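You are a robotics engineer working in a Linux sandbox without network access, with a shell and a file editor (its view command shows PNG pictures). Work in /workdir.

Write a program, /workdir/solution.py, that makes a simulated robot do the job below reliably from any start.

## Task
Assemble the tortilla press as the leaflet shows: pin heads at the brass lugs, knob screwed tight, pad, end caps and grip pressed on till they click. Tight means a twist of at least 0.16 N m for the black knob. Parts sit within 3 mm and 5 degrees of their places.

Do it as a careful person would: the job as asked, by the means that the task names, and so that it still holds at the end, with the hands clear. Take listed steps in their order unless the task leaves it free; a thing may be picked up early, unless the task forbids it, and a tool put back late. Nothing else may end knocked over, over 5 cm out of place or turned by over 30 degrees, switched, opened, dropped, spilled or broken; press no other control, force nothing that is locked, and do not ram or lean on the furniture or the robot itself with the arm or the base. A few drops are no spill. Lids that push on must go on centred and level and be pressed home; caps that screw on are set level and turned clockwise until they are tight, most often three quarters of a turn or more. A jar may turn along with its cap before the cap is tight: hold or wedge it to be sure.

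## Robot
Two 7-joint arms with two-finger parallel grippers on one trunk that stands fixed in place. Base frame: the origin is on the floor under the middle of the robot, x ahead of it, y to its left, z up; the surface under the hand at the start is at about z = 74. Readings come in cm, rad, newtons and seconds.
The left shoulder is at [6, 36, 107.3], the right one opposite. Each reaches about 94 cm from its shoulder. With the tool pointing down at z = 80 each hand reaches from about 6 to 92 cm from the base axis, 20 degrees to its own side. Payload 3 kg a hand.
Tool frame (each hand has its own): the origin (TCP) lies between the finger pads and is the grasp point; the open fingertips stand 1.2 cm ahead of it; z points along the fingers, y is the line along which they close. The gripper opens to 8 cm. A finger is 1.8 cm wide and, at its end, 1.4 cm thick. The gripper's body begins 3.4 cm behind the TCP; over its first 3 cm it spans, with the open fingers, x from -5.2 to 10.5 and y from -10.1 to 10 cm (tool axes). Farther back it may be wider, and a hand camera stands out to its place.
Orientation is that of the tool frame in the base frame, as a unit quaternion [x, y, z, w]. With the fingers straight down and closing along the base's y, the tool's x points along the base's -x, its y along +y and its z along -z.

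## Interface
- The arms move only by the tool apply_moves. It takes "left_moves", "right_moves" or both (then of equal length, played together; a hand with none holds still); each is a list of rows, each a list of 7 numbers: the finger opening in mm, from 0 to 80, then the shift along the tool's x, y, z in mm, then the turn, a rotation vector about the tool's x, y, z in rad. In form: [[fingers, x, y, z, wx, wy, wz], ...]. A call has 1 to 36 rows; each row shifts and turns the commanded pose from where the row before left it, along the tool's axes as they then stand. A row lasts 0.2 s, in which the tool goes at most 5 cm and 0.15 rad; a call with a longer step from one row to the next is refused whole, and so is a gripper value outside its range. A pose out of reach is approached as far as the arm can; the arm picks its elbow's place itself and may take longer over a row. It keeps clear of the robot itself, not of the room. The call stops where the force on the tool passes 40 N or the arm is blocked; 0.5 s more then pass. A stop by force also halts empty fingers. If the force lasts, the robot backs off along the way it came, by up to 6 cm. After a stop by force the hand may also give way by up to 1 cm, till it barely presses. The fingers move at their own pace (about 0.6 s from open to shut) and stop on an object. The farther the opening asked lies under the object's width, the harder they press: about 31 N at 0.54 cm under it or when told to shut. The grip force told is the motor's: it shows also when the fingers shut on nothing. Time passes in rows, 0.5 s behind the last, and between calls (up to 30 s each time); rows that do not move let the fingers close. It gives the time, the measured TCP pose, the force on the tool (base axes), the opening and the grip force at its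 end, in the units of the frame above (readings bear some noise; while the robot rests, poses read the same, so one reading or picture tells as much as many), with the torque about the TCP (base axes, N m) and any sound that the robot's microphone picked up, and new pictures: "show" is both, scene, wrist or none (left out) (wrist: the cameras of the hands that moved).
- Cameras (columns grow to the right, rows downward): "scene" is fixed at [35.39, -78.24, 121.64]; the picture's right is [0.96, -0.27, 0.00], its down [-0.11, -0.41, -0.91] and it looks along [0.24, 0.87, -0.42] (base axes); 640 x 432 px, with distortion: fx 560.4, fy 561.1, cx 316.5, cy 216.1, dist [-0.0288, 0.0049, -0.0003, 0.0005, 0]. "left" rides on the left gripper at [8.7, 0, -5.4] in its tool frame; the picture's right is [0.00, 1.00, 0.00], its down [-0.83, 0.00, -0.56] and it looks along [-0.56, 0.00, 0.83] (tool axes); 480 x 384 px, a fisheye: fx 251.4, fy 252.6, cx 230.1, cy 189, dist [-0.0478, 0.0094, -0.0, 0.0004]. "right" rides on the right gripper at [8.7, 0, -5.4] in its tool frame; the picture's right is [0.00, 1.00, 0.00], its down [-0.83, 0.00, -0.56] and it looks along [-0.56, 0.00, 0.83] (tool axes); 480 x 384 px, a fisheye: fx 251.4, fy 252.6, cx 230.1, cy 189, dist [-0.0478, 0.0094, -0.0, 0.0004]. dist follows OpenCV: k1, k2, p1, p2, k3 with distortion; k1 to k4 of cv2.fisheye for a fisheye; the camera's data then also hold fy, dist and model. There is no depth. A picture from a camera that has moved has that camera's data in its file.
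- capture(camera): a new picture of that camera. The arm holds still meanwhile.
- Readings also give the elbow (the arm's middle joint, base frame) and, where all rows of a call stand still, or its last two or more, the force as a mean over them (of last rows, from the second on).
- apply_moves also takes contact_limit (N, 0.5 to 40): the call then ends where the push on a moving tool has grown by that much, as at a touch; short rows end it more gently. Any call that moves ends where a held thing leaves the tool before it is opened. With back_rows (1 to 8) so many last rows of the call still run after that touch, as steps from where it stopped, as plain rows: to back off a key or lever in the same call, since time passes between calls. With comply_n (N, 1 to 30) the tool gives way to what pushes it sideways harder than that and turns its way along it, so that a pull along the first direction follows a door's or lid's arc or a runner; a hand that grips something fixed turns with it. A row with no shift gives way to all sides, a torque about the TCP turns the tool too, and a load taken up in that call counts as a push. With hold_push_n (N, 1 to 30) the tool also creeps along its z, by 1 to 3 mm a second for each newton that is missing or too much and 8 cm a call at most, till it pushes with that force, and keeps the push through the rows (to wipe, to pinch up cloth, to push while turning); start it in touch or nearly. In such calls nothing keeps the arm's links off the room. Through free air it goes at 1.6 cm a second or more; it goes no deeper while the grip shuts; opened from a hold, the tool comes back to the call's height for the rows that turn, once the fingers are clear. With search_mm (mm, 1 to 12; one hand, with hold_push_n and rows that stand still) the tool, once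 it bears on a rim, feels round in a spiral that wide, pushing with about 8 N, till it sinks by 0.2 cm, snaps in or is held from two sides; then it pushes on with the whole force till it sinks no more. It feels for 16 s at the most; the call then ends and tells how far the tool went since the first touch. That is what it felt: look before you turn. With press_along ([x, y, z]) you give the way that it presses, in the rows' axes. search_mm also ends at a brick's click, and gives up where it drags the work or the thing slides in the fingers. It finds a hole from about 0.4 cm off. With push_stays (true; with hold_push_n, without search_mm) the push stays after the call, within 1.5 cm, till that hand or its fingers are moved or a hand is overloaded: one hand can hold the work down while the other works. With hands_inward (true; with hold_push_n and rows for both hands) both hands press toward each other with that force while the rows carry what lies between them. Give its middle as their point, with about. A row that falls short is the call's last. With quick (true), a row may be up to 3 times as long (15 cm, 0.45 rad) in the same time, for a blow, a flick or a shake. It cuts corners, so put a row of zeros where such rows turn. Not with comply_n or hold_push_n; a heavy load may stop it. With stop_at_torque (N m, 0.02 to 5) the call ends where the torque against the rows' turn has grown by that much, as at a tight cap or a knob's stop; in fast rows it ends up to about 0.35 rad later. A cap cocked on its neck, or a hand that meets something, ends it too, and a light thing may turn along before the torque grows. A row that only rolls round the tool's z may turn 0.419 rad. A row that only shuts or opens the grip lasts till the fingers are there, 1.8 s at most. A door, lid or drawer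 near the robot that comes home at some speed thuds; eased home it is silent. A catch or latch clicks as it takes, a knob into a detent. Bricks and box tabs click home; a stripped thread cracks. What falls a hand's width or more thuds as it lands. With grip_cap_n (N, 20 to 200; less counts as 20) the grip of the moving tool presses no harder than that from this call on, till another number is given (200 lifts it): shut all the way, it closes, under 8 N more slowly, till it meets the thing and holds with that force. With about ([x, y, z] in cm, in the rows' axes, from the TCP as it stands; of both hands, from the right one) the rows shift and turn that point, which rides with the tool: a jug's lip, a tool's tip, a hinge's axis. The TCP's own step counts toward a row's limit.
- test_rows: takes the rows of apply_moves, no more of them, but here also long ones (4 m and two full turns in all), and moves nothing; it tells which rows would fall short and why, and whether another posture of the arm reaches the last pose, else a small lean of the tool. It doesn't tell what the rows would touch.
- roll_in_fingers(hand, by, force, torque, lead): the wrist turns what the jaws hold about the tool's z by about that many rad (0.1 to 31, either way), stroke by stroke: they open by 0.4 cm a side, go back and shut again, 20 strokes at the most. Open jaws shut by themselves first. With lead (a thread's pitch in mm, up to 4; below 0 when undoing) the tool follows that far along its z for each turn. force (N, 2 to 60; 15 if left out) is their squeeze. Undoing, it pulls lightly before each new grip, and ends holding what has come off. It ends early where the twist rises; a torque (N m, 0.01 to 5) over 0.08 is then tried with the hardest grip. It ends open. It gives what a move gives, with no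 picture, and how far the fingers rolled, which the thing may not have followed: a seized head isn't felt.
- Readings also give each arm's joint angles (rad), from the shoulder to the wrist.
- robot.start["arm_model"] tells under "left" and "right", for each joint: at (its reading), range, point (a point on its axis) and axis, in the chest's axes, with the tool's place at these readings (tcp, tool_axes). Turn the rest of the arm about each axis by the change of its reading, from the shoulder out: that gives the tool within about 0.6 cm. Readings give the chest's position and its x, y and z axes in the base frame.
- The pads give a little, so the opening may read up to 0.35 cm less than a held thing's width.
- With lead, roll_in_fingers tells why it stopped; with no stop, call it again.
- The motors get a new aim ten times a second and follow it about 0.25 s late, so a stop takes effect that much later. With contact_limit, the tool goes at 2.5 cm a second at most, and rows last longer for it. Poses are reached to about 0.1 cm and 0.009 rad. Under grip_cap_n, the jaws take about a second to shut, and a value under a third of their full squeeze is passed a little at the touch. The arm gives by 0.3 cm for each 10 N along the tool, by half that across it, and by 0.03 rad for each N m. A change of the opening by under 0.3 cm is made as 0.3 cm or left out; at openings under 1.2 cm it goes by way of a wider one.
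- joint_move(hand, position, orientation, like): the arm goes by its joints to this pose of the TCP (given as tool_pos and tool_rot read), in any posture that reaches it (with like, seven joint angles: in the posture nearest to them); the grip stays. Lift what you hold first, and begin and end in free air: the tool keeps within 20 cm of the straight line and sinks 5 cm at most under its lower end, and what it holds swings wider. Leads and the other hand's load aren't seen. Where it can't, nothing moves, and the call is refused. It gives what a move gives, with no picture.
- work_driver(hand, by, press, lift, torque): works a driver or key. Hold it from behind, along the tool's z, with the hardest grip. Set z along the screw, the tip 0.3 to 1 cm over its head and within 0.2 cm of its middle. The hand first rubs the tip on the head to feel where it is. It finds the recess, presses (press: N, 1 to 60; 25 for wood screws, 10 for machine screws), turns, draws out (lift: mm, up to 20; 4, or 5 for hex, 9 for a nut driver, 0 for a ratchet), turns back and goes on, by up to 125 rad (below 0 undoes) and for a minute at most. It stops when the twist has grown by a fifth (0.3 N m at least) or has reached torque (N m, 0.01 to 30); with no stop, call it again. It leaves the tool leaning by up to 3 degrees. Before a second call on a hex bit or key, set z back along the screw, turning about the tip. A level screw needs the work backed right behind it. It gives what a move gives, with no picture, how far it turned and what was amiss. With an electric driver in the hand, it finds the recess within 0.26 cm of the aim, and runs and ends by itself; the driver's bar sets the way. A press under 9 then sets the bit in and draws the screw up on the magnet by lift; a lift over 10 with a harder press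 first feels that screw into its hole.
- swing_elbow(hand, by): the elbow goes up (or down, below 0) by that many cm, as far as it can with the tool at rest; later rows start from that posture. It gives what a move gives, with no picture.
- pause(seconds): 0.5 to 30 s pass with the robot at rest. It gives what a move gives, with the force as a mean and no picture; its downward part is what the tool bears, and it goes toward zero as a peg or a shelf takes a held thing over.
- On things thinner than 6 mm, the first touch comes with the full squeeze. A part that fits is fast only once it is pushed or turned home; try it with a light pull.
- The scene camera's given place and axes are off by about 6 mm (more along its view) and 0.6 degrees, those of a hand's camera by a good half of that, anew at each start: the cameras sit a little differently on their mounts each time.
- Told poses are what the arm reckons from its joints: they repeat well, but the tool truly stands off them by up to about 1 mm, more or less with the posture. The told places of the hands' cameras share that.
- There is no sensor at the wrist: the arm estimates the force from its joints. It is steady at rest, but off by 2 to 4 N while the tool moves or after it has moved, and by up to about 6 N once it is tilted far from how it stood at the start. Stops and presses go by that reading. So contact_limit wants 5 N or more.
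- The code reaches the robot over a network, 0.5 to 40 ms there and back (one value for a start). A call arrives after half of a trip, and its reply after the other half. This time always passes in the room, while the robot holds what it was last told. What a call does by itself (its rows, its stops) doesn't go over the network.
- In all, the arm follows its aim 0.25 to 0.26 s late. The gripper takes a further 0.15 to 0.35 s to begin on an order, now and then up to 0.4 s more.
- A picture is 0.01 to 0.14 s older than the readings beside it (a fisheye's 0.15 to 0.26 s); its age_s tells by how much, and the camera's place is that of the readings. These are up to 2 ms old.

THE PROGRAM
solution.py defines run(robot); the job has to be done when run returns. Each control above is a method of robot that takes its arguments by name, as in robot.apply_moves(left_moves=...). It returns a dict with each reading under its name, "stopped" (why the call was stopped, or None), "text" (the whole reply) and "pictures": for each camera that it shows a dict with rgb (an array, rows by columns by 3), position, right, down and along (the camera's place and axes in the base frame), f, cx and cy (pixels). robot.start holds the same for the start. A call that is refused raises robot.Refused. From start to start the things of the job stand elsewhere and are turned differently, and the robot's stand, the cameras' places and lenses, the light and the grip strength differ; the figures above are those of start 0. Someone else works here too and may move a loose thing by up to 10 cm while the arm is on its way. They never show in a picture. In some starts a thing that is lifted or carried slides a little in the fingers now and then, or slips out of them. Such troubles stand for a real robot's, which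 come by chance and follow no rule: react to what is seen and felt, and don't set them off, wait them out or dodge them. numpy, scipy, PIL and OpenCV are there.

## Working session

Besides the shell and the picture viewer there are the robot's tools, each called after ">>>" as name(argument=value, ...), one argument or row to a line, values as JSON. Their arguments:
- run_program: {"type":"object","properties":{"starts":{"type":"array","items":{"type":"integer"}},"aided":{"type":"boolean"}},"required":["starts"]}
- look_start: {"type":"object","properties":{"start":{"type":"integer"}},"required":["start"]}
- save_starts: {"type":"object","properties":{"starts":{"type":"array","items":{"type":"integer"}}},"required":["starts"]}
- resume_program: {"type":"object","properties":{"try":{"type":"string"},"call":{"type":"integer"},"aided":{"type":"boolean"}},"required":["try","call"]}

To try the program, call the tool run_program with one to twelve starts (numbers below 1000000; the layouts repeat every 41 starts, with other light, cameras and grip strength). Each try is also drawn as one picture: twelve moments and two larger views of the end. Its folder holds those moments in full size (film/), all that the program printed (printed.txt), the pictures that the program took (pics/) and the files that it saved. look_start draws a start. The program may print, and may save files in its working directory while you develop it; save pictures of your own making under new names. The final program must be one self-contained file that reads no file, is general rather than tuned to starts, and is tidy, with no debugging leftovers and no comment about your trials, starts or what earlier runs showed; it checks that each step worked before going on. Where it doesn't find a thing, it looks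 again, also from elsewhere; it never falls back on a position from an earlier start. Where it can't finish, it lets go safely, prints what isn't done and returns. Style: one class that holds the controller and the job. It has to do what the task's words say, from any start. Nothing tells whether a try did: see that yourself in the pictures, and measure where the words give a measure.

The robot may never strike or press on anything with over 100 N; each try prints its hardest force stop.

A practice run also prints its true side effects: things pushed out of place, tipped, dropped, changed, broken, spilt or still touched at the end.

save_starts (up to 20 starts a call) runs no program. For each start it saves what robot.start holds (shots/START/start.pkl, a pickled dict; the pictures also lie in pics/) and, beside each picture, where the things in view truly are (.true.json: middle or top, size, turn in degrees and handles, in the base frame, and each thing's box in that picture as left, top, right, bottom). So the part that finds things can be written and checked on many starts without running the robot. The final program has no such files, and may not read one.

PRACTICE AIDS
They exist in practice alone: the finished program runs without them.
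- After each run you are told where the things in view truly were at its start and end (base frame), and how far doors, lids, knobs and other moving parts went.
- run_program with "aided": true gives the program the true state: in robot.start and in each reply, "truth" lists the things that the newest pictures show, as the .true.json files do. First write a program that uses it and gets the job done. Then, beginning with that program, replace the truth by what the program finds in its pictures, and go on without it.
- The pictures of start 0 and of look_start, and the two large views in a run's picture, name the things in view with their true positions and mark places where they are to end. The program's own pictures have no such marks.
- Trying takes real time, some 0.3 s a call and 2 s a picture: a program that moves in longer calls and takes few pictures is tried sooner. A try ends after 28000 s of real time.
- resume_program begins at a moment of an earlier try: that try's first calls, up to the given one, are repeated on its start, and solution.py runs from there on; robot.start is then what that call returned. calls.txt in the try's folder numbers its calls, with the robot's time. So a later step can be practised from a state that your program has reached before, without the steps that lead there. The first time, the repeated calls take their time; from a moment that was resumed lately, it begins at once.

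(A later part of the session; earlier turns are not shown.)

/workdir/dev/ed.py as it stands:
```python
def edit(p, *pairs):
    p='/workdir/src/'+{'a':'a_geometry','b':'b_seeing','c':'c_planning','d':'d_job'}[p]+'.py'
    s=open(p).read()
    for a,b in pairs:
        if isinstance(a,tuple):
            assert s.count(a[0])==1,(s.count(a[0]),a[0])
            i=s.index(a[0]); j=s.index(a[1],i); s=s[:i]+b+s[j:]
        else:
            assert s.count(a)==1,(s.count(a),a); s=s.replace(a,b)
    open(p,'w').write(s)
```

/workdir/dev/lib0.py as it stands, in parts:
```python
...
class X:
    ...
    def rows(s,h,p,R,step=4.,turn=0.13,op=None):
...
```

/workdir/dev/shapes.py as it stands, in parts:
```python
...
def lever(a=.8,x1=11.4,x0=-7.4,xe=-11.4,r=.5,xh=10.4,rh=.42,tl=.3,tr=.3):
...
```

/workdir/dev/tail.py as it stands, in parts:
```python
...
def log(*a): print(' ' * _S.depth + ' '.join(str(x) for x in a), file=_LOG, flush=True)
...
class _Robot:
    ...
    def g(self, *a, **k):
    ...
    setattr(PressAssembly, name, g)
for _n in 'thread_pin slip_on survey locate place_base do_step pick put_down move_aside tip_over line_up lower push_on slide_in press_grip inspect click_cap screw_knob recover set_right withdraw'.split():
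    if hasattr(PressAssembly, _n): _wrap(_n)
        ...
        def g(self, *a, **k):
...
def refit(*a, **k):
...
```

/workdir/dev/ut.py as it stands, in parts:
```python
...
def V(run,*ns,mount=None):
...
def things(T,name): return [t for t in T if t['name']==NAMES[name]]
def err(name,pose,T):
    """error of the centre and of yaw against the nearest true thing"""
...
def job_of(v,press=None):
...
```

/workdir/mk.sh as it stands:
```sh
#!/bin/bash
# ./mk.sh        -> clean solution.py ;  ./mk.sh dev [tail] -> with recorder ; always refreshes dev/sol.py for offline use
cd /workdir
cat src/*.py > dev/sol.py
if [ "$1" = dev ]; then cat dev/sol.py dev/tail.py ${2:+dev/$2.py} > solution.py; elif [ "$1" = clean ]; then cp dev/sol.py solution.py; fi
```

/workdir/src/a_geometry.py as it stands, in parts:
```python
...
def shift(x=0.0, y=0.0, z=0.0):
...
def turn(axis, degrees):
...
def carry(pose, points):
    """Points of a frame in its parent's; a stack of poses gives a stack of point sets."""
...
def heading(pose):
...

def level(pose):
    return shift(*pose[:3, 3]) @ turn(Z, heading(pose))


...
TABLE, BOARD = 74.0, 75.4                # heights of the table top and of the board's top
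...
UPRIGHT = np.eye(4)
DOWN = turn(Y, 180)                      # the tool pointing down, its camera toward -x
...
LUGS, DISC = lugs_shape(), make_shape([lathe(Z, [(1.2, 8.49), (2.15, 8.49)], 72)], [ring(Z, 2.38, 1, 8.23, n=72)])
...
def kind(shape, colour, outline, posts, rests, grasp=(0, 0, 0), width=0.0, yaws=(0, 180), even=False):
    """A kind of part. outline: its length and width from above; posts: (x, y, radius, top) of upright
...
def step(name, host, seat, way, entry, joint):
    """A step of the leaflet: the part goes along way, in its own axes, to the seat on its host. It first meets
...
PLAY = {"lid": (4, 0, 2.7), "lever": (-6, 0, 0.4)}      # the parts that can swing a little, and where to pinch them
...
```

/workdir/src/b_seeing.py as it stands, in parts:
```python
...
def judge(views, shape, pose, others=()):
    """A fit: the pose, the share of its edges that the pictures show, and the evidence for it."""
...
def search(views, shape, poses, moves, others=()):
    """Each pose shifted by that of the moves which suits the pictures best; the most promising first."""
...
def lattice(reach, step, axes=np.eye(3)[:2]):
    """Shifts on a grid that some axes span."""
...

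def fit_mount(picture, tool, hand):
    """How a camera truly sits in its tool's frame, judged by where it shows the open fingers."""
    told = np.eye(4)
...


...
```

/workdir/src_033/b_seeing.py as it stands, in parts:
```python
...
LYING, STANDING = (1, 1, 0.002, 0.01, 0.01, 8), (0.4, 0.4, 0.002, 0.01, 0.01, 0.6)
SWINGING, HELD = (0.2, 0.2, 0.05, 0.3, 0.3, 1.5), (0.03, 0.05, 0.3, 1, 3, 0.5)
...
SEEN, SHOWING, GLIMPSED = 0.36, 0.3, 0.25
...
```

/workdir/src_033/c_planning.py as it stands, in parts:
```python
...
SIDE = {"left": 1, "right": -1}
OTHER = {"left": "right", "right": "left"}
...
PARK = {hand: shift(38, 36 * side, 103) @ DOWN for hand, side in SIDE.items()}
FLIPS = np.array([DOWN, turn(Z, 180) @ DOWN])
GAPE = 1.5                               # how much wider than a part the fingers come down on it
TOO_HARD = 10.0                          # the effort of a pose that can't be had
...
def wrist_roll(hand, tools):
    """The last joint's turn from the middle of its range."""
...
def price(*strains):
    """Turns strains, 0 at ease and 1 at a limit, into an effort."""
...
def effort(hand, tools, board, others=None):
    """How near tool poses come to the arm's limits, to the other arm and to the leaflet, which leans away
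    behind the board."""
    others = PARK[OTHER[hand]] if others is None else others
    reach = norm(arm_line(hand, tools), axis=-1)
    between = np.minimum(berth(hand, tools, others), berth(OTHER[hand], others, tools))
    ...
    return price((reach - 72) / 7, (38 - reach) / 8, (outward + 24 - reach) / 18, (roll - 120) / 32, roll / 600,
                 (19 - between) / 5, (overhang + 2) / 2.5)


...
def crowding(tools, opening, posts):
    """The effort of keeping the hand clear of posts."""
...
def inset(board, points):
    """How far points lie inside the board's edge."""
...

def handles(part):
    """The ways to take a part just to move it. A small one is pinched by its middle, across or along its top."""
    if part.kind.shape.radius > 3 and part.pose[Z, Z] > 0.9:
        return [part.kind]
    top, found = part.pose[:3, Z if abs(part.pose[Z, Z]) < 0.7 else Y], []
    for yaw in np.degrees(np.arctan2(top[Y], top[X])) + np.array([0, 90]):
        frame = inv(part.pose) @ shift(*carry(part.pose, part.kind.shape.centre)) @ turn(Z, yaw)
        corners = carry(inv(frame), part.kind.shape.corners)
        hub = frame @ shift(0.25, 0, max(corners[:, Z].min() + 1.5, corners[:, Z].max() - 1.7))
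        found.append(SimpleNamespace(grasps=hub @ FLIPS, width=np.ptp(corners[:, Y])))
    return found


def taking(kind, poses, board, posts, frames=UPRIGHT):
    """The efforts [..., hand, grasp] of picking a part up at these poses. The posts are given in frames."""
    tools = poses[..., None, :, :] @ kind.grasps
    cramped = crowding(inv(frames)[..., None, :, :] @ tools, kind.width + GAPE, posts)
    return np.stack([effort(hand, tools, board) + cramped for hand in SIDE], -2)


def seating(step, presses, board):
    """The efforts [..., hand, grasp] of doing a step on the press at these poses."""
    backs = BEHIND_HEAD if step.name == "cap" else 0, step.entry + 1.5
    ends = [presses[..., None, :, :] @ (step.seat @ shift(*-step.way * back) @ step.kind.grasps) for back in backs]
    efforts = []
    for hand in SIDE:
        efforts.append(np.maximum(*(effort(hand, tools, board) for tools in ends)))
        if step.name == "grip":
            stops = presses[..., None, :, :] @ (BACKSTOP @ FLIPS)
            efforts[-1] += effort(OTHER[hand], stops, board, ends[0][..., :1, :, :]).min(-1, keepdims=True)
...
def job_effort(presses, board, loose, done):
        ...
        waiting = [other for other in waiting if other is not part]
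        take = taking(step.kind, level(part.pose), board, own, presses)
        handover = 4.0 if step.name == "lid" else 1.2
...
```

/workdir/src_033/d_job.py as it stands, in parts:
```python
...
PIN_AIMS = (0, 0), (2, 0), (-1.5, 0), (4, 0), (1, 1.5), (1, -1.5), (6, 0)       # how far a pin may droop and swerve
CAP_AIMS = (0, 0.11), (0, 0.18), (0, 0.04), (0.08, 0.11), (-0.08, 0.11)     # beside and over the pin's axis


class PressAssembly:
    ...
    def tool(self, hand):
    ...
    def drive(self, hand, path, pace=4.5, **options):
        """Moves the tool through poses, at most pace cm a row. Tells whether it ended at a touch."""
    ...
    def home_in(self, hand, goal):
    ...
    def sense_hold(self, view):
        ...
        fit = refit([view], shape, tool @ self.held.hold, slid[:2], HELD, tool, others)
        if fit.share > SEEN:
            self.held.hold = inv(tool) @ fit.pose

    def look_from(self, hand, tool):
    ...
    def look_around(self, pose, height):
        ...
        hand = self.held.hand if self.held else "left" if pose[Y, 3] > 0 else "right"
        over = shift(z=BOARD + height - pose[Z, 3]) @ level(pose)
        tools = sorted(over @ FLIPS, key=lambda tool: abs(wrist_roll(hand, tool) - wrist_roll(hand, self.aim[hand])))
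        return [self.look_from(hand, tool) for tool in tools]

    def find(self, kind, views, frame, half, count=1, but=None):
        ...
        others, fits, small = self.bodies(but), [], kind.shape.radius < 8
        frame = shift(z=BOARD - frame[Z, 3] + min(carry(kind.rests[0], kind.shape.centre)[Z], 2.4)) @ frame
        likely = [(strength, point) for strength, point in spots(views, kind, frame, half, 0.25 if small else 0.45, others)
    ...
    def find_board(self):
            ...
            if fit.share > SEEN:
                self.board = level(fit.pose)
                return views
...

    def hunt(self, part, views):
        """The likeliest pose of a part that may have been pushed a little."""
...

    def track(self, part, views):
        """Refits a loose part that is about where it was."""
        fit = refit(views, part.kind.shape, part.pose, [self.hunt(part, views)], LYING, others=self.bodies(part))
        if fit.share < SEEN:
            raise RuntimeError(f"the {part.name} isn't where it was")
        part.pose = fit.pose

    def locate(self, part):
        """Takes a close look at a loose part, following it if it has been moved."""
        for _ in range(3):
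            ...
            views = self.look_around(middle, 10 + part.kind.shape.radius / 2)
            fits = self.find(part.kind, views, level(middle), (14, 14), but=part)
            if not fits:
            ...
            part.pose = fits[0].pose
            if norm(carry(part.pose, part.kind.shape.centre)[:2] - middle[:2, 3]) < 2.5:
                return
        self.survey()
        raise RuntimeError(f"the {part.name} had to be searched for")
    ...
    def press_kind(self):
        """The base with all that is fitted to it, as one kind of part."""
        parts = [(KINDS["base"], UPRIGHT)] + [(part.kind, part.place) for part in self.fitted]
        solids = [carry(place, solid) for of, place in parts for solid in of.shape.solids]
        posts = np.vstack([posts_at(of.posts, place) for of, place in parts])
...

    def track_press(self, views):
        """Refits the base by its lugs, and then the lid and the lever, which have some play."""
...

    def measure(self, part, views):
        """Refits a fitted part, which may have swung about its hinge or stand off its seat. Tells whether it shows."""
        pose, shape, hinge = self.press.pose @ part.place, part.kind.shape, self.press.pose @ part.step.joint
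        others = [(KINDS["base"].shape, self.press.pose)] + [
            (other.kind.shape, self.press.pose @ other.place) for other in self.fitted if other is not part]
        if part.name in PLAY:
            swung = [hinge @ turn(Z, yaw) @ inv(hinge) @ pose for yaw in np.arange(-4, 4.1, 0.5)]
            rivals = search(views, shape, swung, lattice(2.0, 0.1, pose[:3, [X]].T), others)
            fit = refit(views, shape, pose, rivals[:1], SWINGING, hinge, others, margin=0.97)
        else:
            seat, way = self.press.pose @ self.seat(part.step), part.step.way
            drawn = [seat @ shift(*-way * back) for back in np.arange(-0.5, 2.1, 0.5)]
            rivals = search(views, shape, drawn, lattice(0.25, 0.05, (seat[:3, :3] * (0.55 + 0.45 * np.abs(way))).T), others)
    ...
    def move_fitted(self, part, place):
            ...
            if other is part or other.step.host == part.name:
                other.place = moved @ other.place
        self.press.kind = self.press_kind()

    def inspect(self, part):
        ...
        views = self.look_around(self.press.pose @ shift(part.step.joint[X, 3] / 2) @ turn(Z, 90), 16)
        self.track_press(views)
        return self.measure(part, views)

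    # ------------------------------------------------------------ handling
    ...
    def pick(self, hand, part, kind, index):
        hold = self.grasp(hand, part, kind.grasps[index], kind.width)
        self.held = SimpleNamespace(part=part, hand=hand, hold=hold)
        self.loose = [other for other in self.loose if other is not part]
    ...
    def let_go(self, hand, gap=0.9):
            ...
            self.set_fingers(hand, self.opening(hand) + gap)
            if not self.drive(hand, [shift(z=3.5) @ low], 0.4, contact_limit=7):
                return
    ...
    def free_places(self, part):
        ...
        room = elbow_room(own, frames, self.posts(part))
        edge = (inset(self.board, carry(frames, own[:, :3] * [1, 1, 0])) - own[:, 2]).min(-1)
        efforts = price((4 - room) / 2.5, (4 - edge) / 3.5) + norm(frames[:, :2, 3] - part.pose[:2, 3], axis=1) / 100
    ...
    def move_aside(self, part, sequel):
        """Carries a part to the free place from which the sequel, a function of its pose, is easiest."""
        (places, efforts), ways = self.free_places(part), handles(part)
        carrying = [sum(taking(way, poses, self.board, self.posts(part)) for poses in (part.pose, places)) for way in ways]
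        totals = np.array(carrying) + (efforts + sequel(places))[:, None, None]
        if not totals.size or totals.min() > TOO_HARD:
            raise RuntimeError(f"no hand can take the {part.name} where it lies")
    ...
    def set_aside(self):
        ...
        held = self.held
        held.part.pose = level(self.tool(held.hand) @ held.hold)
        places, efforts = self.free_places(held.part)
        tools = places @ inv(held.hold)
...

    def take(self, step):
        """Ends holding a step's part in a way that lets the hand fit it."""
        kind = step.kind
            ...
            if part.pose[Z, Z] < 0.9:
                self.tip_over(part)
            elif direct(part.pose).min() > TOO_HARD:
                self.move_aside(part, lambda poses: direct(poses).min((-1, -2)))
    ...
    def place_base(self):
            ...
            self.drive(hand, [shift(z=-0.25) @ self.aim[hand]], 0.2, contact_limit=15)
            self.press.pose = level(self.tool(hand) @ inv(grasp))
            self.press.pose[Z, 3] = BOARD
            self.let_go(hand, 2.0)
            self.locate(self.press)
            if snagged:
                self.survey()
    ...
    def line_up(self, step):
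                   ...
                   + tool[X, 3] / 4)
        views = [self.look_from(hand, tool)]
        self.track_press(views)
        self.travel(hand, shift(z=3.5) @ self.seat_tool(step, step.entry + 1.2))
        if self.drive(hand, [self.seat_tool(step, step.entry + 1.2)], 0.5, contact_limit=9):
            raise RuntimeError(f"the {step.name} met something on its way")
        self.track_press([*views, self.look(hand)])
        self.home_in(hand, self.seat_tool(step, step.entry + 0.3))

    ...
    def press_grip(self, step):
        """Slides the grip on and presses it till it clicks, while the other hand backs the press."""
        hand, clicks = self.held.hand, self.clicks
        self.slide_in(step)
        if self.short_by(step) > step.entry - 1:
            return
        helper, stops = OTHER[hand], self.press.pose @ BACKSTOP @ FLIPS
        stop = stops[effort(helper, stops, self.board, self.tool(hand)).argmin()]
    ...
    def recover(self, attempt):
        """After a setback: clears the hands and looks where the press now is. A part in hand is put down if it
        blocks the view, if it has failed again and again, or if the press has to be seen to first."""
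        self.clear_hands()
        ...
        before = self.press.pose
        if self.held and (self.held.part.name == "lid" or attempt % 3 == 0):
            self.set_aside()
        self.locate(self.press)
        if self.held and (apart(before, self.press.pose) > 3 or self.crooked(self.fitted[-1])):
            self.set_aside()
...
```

```bash
cd /workdir; ./py - <<'E'
from ed import edit
edit('c',
("""    others = PARK[OTHER[hand]] if others is None else others
""","""    others, wanted = (PARK[OTHER[hand]], 19) if others is None else (others, 21.5)
"""),("(19 - between) / 5","(wanted - between) / 5"),
(("def handles(part):","def seating("),'''def handles(part):
    """The ways to take a part just to move it, the best first. One that is small or lies wrong is pinched by its
    middle, across or along its top; or else by its top alone."""
    if part.kind.shape.radius > 3 and part.pose[Z, Z] > 0.9:
        return [part.kind]
    top, found = part.pose[:3, Z if abs(part.pose[Z, Z]) < 0.7 else Y], []
    for depth, yaw in product((1.7, -0.45), np.degrees(np.arctan2(top[Y], top[X])) + np.array([0, 90])):
        frame = inv(part.pose) @ shift(*carry(part.pose, part.kind.shape.centre)) @ turn(Z, yaw)
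        corners = carry(inv(frame), part.kind.shape.corners)
        hub = frame @ shift(0.25, 0, max(corners[:, Z].min() + 1.5, corners[:, Z].max() - depth))
        found.append(SimpleNamespace(grasps=hub @ FLIPS, width=np.ptp(corners[:, Y])))
    return [way for way in found if way.width < 6]


def stubbing(tools, opening, board):
    """Whether a fingertip or an end of the gripper would hit the board in reaching down beside it."""
    ends = np.array([(0.9, opening / 2 + 1.45, 1.2), (3, 10, -3.4)])
    corners = carry(tools, np.vstack([ends * (x, y, 1) for x, y in product((-1, 1), repeat=2)]))
    return ((inset(board, corners) > -0.2) & (corners[..., Z] < BOARD + 0.05)).any(-1)


def taking(kind, poses, board, posts, frames=UPRIGHT):
    """The efforts [..., hand, grasp] of picking a part up at these poses. The posts are given in frames."""
    tools, opening = poses[..., None, :, :] @ kind.grasps, kind.width + GAPE
    cramped = crowding(inv(frames)[..., None, :, :] @ tools, opening, posts) + price(2 * stubbing(tools, opening, board))
    return np.stack([effort(hand, tools, board) + cramped for hand in SIDE], -2)


'''))
edit('d',
("""CAP_AIMS = (0, 0.11), (0, 0.18), (0, 0.04), (0.08, 0.11), (-0.08, 0.11)     # beside and over the pin's axis
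""","""CAP_AIMS = (0, 0.11), (0, 0.18), (0, 0.04), (0.08, 0.11), (-0.08, 0.11)     # beside and over the pin's axis
GRIP_AIMS = (0, 0), (0, 0.25), (0, -0.25), (0.25, 0), (-0.25, 0)
"""),
("""        if fit.share > SEEN:
            self.held.hold = inv(tool) @ fit.pose
""","""        self.held.sure = fit.share > GLIMPSED
        if fit.share > SEEN:
            self.held.hold = inv(tool) @ fit.pose
"""),
("SimpleNamespace(part=part, hand=hand, hold=hold)","SimpleNamespace(part=part, hand=hand, hold=hold, sure=True)"),
(("    def hunt(self, part, views):","    def locate("),'''    def track(self, part, views):
        """Refits a loose part that is about where it was."""
        shape, others = part.kind.shape, self.bodies(part)
        fit = refit(views, shape, part.pose, [hunt(views, shape, part.pose, others)], LYING, others=others)
        if fit.share < SEEN:
            raise RuntimeError(f"the {part.name} isn't where it was")
        part.pose = fit.pose

'''),
("""            if norm(carry(part.pose, part.kind.shape.centre)[:2] - middle[:2, 3]) < 2.5:
                return
""","""            if norm(carry(part.pose, part.kind.shape.centre)[:2] - middle[:2, 3]) < 2.5:
                return views
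"""),
("[(part.kind, part.place) for part in self.fitted]\n        solids","[(part.kind, part.step.seat) for part in self.fitted]\n        solids"),
(("    def track_press(self, views):","    def measure("),'''    def track_press(self, views, *names):
        """Refits the base by its lugs, and then the named ones of the parts that have some play."""
        press, whole = self.press, self.press.kind.shape
        others = [(DISC, press.pose)] + [(part.kind.shape, press.pose @ part.place) for part in self.fitted]
        rivals = [hunt(views, whole, press.pose, self.bodies(press)), hunt(views, LUGS, press.pose, others)]
        fit = refit(views, LUGS, press.pose, rivals, STANDING, others=others)
        if fit.share > SEEN:
            press.pose = fit.pose
        elif judge(views, whole, press.pose).share < 0.5:
            raise RuntimeError("the press isn't where it was")
        for part in self.fitted:
            if part.name in names:
                self.measure(part, views)

'''),
("""            swung = [hinge @ turn(Z, yaw) @ inv(hinge) @ pose for yaw in np.arange(-4, 4.1, 0.5)]
            rivals = search(views, shape, swung, lattice(2.0, 0.1, pose[:3, [X]].T), others)
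            fit = refit(views, shape, pose, rivals[:1], SWINGING, hinge, others, margin=0.97)
        else:
            seat, way = self.press.pose @ self.seat(part.step), part.step.way
""","""            swung = [hinge @ turn(Z, yaw) @ inv(hinge) @ seat for yaw in np.arange(-4, 4.1, 0.5)]
            rivals = search(views, shape, swung, lattice(2.0 if part is self.fitted[-1] else 0.2, 0.1, seat[:3, [X]].T), others)
            fit = refit(views, shape, seat, rivals[:1], SWINGING, hinge, others, margin=0.97)
        else:
            pose, way = self.press.pose @ part.place, part.step.way
"""),
("""        pose, shape, hinge = self.press.pose @ part.place, part.kind.shape, self.press.pose @ part.step.joint
""","""        seat, shape, hinge = self.press.pose @ self.seat(part.step), part.kind.shape, self.press.pose @ part.step.joint
"""),
("""                other.place = moved @ other.place
        self.press.kind = self.press_kind()
""","""                other.place = moved @ other.place
"""),
("""        self.track_press(views)
        return self.measure(part, views)
""","""        self.track_press(views, *PLAY.keys() - {part.name})
        return self.measure(part, views)
"""),
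("[shift(z=3.5) @ low], 0.4, contact_limit=7)","[low @ shift(z=-3.5)], 0.4, contact_limit=7)"),
("carry(frames, own[:, :3] * [1, 1, 0])) - own[:, 2]).min(-1)","carry(frames, own[:, :3] * [0.25, 0.25, 0])) - own[:, 2]).min(-1)"),
("""        totals = np.array(carrying) + (efforts + sequel(places))[:, None, None]
""","""        totals = np.array([cost + 0.4 * rank for rank, cost in enumerate(carrying)]) + (efforts + sequel(places))[:, None, None]
"""),
("""        held.part.pose = level(self.tool(held.hand) @ held.hold)
        places, efforts""","""        places, efforts"""),
("""    def take(self, step):
""",'''    def roll_over(self, lever):
        """Rolls the lever onto its next face by twisting its round end, which has to stand out over the board's edge."""
        hub = shift(-9.4) @ turn(X, -90 * np.sign(lever.pose[Z, Y]))
        ends = np.array([turn(X, -24), shift(z=0.33) @ turn(X, 31)])
        twisting = SimpleNamespace(grasps=hub @ ends @ shift(z=0.3) @ DOWN, width=1.1)

        def rolling(poses):
            return taking(twisting, poses, self.board, self.posts(lever)).sum(-1)
        if rolling(lever.pose).min() > TOO_HARD:
            self.move_aside(lever, lambda poses: rolling(poses @ shift(0.8)).min(-1))
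        else:
            hand = list(SIDE)[rolling(lever.pose).argmin()]
            self.grasp(hand, lever, twisting.grasps[0], twisting.width)
            self.drive(hand, [lever.pose @ twisting.grasps[1]], contact_limit=15)
            self.let_go(hand, 1.9)

    def take(self, step):
'''),
("""                self.tip_over(part)
""","""                (self.roll_over if part.name == "lever" else self.tip_over)(part)
"""),
("""        self.track_press([*views, self.look(hand)])
""","""        self.track_press([*views, self.look(hand)], step.host)
        if not self.held.sure:
            raise RuntimeError(f"the {step.name} has shifted in the fingers")
"""),
("""        views = [self.look_from(hand, tool)]
        self.track_press(views)
""","""        views = [self.look_from(hand, tool)]
        self.track_press(views, step.host)
"""),
("""        hand, clicks = self.held.hand, self.clicks
        self.slide_in(step)
        if self.short_by(step) > step.entry - 1:
            return
""","""        hand, hold, clicks = self.held.hand, self.held.hold, self.clicks
        for aside, up in GRIP_AIMS:
            self.held.hold = hold @ shift(0, aside, -up)
            self.home_in(hand, self.seat_tool(step, step.entry + 0.3))
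            self.slide_in(step)
            if self.short_by(step) < step.entry - 1:
                break
        else:
            self.held.hold = hold
            return
"""),
("""        self.track_press(views)
        for seen in""","""        self.track_press(views, part.step.host)
        for seen in"""),
("""        if self.held and (self.held.part.name == "lid" or attempt % 3 == 0):
            self.set_aside()
        self.locate(self.press)
""","""        if self.held and (self.held.part.name == "lid" or not self.held.sure or attempt % 3 == 0):
            self.set_aside()
        self.track_press(self.locate(self.press), *PLAY)
"""),
("""blocks the view, if it has failed again and again, or if the press has to be seen to first.""",
 """blocks the view, sits badly or has failed again and again, or if the press has to be seen to first."""),
("""            self.locate(self.press)
            if snagged:""","""            self.track_press(self.locate(self.press))
            if snagged:"""))
edit('b',("""def fit_mount(""",'''def hunt(views, shape, pose, others):
    """The likeliest pose of a shape that may have been pushed a little."""
    centre = shift(*pose[:3, 3])
    turned = [centre @ turn(Z, yaw) @ inv(centre) @ pose for yaw in (0, -1.5, 1.5, -3, 3, -4.5, 4.5)]
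    return search(views, shape, turned, lattice(1.2, 0.15), others)[0]


def fit_mount('''))
E
sed -i 's/def _(self, r, views): log(.press./def _(self, r, views, *a): log("press"/; s/tip_over line_up/tip_over roll_over line_up/' dev/tail.py; ./mk.sh dev
cat > dev/t_press.py <<'E'
# regression of track_press on recorded views
from ut import *
import re, sol
rng=np.random.default_rng(0); rows=[]
for f in sorted(glob.glob('runs/03[23]_*'))[int(sys.argv[1])::2]:
    L=open(f+'/log.txt').read()
    ev=re.findall(r"press \[([^\]]*)\] share ([\d.]+) at .*? err \[ *([-\d.]+) +([-\d.]+).*?\] dyaw ([-\d.]+)",L)
    for k in rng.choice(len(ev),min(14,len(ev)),replace=False):
        e=ev[k]; vs=V(f[5:],*map(int,re.findall(r'\d+',e[0]))); j=job_of(vs[-1])
        if j.held:
            for v in vs: v.screens.append((j.held.part.kind.shape,v.tool@j.held.hold))
        T=vs[-1].truth; b=things(T,'base')
        if not b: continue
        try: j.track_press(vs,*PLAY)
        except RuntimeError: print(f,e,'LOST'); continue
        er=j.press.pose[:2,3]-b[0]['centre'][:2]; dy=(heading(j.press.pose)-b[0]['yaw']+90)%360-180
        old=np.hypot(float(e[2]),float(e[3])); rel={}
        for p in j.fitted:
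            if p.name in PLAY and things(T,p.name): rel[p.name]=norm(err(p.name,j.press.pose@p.place,T)[0][:2]-er)
        rows.append((old,norm(er),abs(float(e[4])),abs(dy),len(vs),bool(j.held),rel.get('lid',np.nan),rel.get('lever',np.nan),any(j.crooked(p) for p in j.fitted)))
        if norm(er)>.3 or abs(dy)>1.1 or max([0,*rel.values()])>.3: print(f[5:],e,'new',er,'%.1f'%dy,{k:round(x,2) for k,x in rel.items()},'held' if j.held else '')
r=np.array(rows); print(len(r),'rms old/new pos',np.sqrt((r[:,:4]**2).mean(0)),'lid,lever rel rms',np.sqrt(np.nanmean(r[:,6:8]**2,0)),'crooked',r[:,8].mean())
E
(./py dev/t_press.py 0 > /tmp/a.txt 2>&1 & ./py dev/t_press.py 1 > /tmp/b.txt 2>&1; wait); cat /tmp/a.txt /tmp/b.txt | cut -c1-200
```

```text
032_start0 ("'v100'", '0.66', '0.1', '-0.28', '-0.5') new [ 0.1  -0.28] -0.5 {'lid': np.float64(0.08), 'lever': np.float64(0.16)} 
033_start8 ("'v018'", '0.57', '-0.06', '-0.3', '0.1') new [-0.06 -0.3 ] 0.1 {} held
168 rms old/new pos [0.1  0.1  0.39 0.39] lid,lever rel rms [0.1  0.09] crooked 0.34523809523809523
032_start22 ("'v094', 'v095'", '0.54', '-0.03', '0.01', '-0.3') new [-0.03  0.01] -0.3 {'lid': np.float64(0.05), 'lever': np.float64(1.29)} 
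032_start22 ("'v083', 'v084'", '0.56', '-0.04', '-0.02', '-0.3') new [-0.04 -0.02] -0.3 {'lid': np.float64(0.05), 'lever': np.float64(1.27)} 
032_start22 ("'v105', 'v106'", '0.48', '-0.', '0.1', '-0.4') new [0.   0.11] -0.4 {'lid': np.float64(0.14), 'lever': np.float64(1.13)} 
032_start22 ("'v088'", '0.55', '-0.02', '0.03', '-0.3') new [-0.02  0.03] -0.3 {'lid': np.float64(0.17), 'lever': np.float64(1.27)} held
033_start35 ("'v125', 'v126'", '0.51', '-0.05', '-0.3', '-2.3') new [-0.05 -0.3 ] -2.3 {'lid': np.float64(0.45), 'lever': np.float64(0.07)} held
154 rms old/new pos [0.1 0.1 0.4 0.4] lid,lever rel rms [0.11 0.36] crooked 0.2532467532467532
```

```bash
cd /workdir; ./py - <<'E'
from ed import edit
edit('d',("lattice(2.0 if part is self.fitted[-1] else 0.2, 0.1, seat","lattice(2.0, 0.1, seat"))
E
./mk.sh dev; cat > dev/t_roll.py <<'E'
from ut import *
import re
bad=0;n=0
for f in sorted(glob.glob('runs/03[234]_*')):
    L=open(f+'/log.txt').read()
    for e in re.findall(r"find lever v(\d+) \| share ([\d.]+) at",L)[1:4]:
        k=int(e[0]); vs=V(f[5:],k-1,k); j=job_of(vs[-1]); p=[p for p in j.loose if p.name=='lever']
        if not p or vs[0].hand!=vs[1].hand: continue
        p=p[0]; fits=j.find(p.kind,vs,level(p.pose),(14,14),but=p); n+=1
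        if not fits: print(f,k,'none'); continue
        e3=err('lever',fits[0].pose,vs[-1].truth)
        if abs(fits[0].pose[2,2])<.9 or e3[0] is None or norm(e3[0])>.3: print(f,k,'up %.1f share %.2f'%(fits[0].pose[2,2],fits[0].share),e3[:2],fits[0].pose[:3,0])
print(n)
E
(./py dev/t_roll.py > /tmp/a.txt 2>&1 & ./py dev/t5.py "range(41)" 2 1 > /tmp/b.txt 2>&1; wait); cat /tmp/a.txt; cat /tmp/b.txt | tr -d "'" | paste - - - | cut -c1-200
```

```text
runs/033_start33 118 up -0.0 share 0.54 (array([ 0.19,  0.12, -0.  ]), np.float64(1.4955099521009743)) [ 0.97 -0.25 -0.  ]
40
0 [TS 2.7, TS 2.8]	1 [TTTT 2.4, TTT 2.3]	2 [T 5.2, T 4.4]
3 [S 2.1, S 2.7]	4 [SS 2.4, SS 2.4]	  BAD 5  T(64,0,-174)e58 T(59,-0,-174)e33 T(59,-6,-143)e17  . . . BADpad(14,0) . . . . rel room 7.7 inset [17.12  2.25]
  BAD 5  T(64,-4,-163)e44 T(60,-8,-148)e17 S(57,-7,-134)e17  . . . BADpad(14,0) . . . . rel room 5.9 inset [16.41  2.02]	5 [TTT 16.9, TTS 16.7]	6 [ST 2.7, STST 2.7]
  BAD 7  S(46,-11,96)e15  . . . BADpad(14,0) . . . . . room 6.1 inset [14.01 11.81]	  BAD 7  S(46,-12,95)e15  . . . BADpad(14,0) . . . . . room 5.9 inset [13.41 11.65]	7 [S 15.2, S 15.2]
8 [ST 2.1, STS 1.6]	9 [SSS 1.6, SSS 1.6]	10 [SS 2.2, SS 1.8]
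11 [T 2.9, T 2.9]	12 [S 3.5, S 3.1]	13 [T 2.8, T 3.3]
14 [SSS 2.4, SS 2.9]	15 [T 4.0, T 3.9]	16 [T 2.8, T 2.8]
17 [SSS 1.7, ST 1.7]	18 [S 0.9, SS 1.1]	19 [S 4.3, S 4.7]
  BAD 20  T(75,2,-180)e92 T(70,5,166)e72 T(66,-1,-148)e55 S(68,5,-134)e32 S(67,8,-120)e18  . . rel BADpad(14,0) . . . . rel room 5.1 inset [17.45  8.7 ]	  BAD 20  T(74,1,176)e91 T(69,5,163)e60 T(64,-1
21 [TS 3.1, TT 3.1]	22 [TTT 4.8, TTS 4.4]	23 [SS 0.9, SS 1.0]
24 [S 1.4, S 1.2]	25 [SSS 1.4, SSS 1.1]	26 [S 2.3, S 2.3]
27 [T 0.8, T 0.8]	28 [ST 2.1, ST 1.6]	29 [S 2.7, S 2.8]
30 [T 1.8, S 2.5]	31 [SS 2.4, SS 1.2]	32 [TTS 2.0, TT 2.3]
33 [TS 3.6, TS 3.4]	34 [T 1.6, T 1.8]	35 [SSS 1.7, SSS 1.8]
36 [SS 3.6, ST 3.0]	37 [S 1.8, S 2.5]	38 [T 1.9, T 1.9]
39 [TST 1.6, TST 2.1]	40 [T 3.1, T 3.0]	
```

```bash
cd /workdir; ./py - <<'E'
from ed import edit
edit('a',('''def level(pose):
    return shift(*pose[:3, 3]) @ turn(Z, heading(pose))''','''def level(pose, height):
    """An upright pose over the same spot that is turned the same way."""
    return shift(*pose[:2, 3], height) @ turn(Z, heading(pose))'''))
edit('c',("taking(step.kind, level(part.pose), board, own, presses)","taking(step.kind, level(part.pose, BOARD + step.kind.rests[0][Z, 3]), board, own, presses)"))
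edit('d',("""        over = shift(z=BOARD + height - pose[Z, 3]) @ level(pose)
        tools = sorted(over @ FLIPS, key=lambda tool: abs(wrist_roll(hand, tool) - wrist_roll(hand, self.aim[hand])))
""","""        roll = wrist_roll(hand, self.aim[hand])
        tools = sorted(level(pose, BOARD + height) @ FLIPS, key=lambda tool: abs(wrist_roll(hand, tool) - roll))
"""),
("shift(z=BOARD - frame[Z, 3] + min(carry(kind.rests[0], kind.shape.centre)[Z], 2.4)) @ frame","level(frame, BOARD + min(carry(kind.rests[0], kind.shape.centre)[Z], 2.4))"),
("level(fit.pose)","level(fit.pose, BOARD)"),("views, level(middle), (14, 14)","views, middle, (14, 14)"),
("""level(self.tool(hand) @ inv(grasp))
            self.press.pose[Z, 3] = BOARD
""","""level(self.tool(hand) @ inv(grasp), BOARD)
"""))
E
./mk.sh dev; grep -n "level(" src/*.py | cut -c1-120; cat > /tmp/t.py <<'E'
import glob,re
for f in sorted(glob.glob('/workdir/runs/03[23]_*')):
    L=open(f+'/log.txt').read().split('\n'); C={int(l.split()[0]):(float(l.split()[1]),l.split()[3]) for l in open(f+'/calls.txt') if l[0].isdigit()}
    for i,l in enumerate(L):
        if 'left the tool' in l:
            n=int(l.split()[0][1:]); j=max(k for k in range(i) if '> pick' in L[k]); g=[x for x in L[j:i] if "contact_limit': 9" in x][0]; m=int(g.split()[0][1:])
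            pos=lambda s:re.search(r'at \[(.*?)\]',s).group(1).split()
            pr=[x for x in L[:i] if re.search(r'^ *(find )?press',x)][-1]
            print(f[-11:],L[j].split()[3],'calls after grasp',n-m,C[n][1][:5],'t %.1f..%.1f'%(C[n-1][0]-C[m+1][0],C[n][0]-C[m+1][0]),'from',pos(g),'at',pos(l),'press',pos(pr)[:2], 'thud' if 'thud' in l+L[i+1] else '')
E
python3 /tmp/t.py | tr -d "'"; for f in runs/03[23]_*; do echo -n "${f#runs/}: "; grep -h "^ *hold" $f/log.txt | sed 's/\[ */[/' | awk '{z=$7+0; if (z>0.2||z<-0.25) printf "%s:%.2f ", $2, z}' | cut -c1-150; echo; done | grep v
```

```text
src/a_geometry.py:53:def level(pose, height):
src/c_planning.py:167:        take = taking(step.kind, level(part.pose, BOARD + step.kind.rests[0][Z, 3]), board, own, p
src/d_job.py:154:        tools = sorted(level(pose, BOARD + height) @ FLIPS, key=lambda tool: abs(wrist_roll(hand, tool)
src/d_job.py:160:        frame = level(frame, BOARD + min(carry(kind.rests[0], kind.shape.centre)[Z], 2.4))
src/d_job.py:182:                self.board = level(fit.pose, BOARD)
src/d_job.py:446:            self.press.pose = level(self.tool(hand) @ inv(grasp), BOARD)
032_start20: v030:0.42 v071:0.29 v120:0.24 v121:0.26 v122:0.28 v123:0.27 v124:0.27 
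032_start27: v020:-0.26 
032_start38: v022:0.30 v023:0.30 
032_start5: v045:0.34 
032_start9: v020:0.58 
033_start20: v022:0.36 v047:0.30 
033_start22: v067:-0.39 v068:-0.42 
033_start33: v122:0.25 v123:0.23 
033_start35: v062:0.67 v066:0.96 v117:0.25 v118:0.31 v119:0.31 v120:0.30 v121:0.31 v122:0.32 v123:0.31 v124:0.30 v125:0.30 v126:0.32 v127:0.30 
033_start6: v012:0.69 v013:0.70 v020:0.24 v095:0.31 v096:0.34 
033_start8: v073:0.37 v074:0.36 
033_start9: v100:0.21 v101:0.22 Traceback (most recent call last):
  File "/tmp/t.py", line 6, in <module>
    n=int(l.split()[0][1:]); j=max(k for k in range(i) if '> pick' in L[k]); g=[x for x in L[j:i] if "contact_limit': 9" in x][0]; m=int(g.split()[0][1:])
                               ~~~^^^^^^^^^^^^^^^^^^^^^^^^^^^^^^^^^^^^^^^^^
ValueError: max() iterable argument is empty
```

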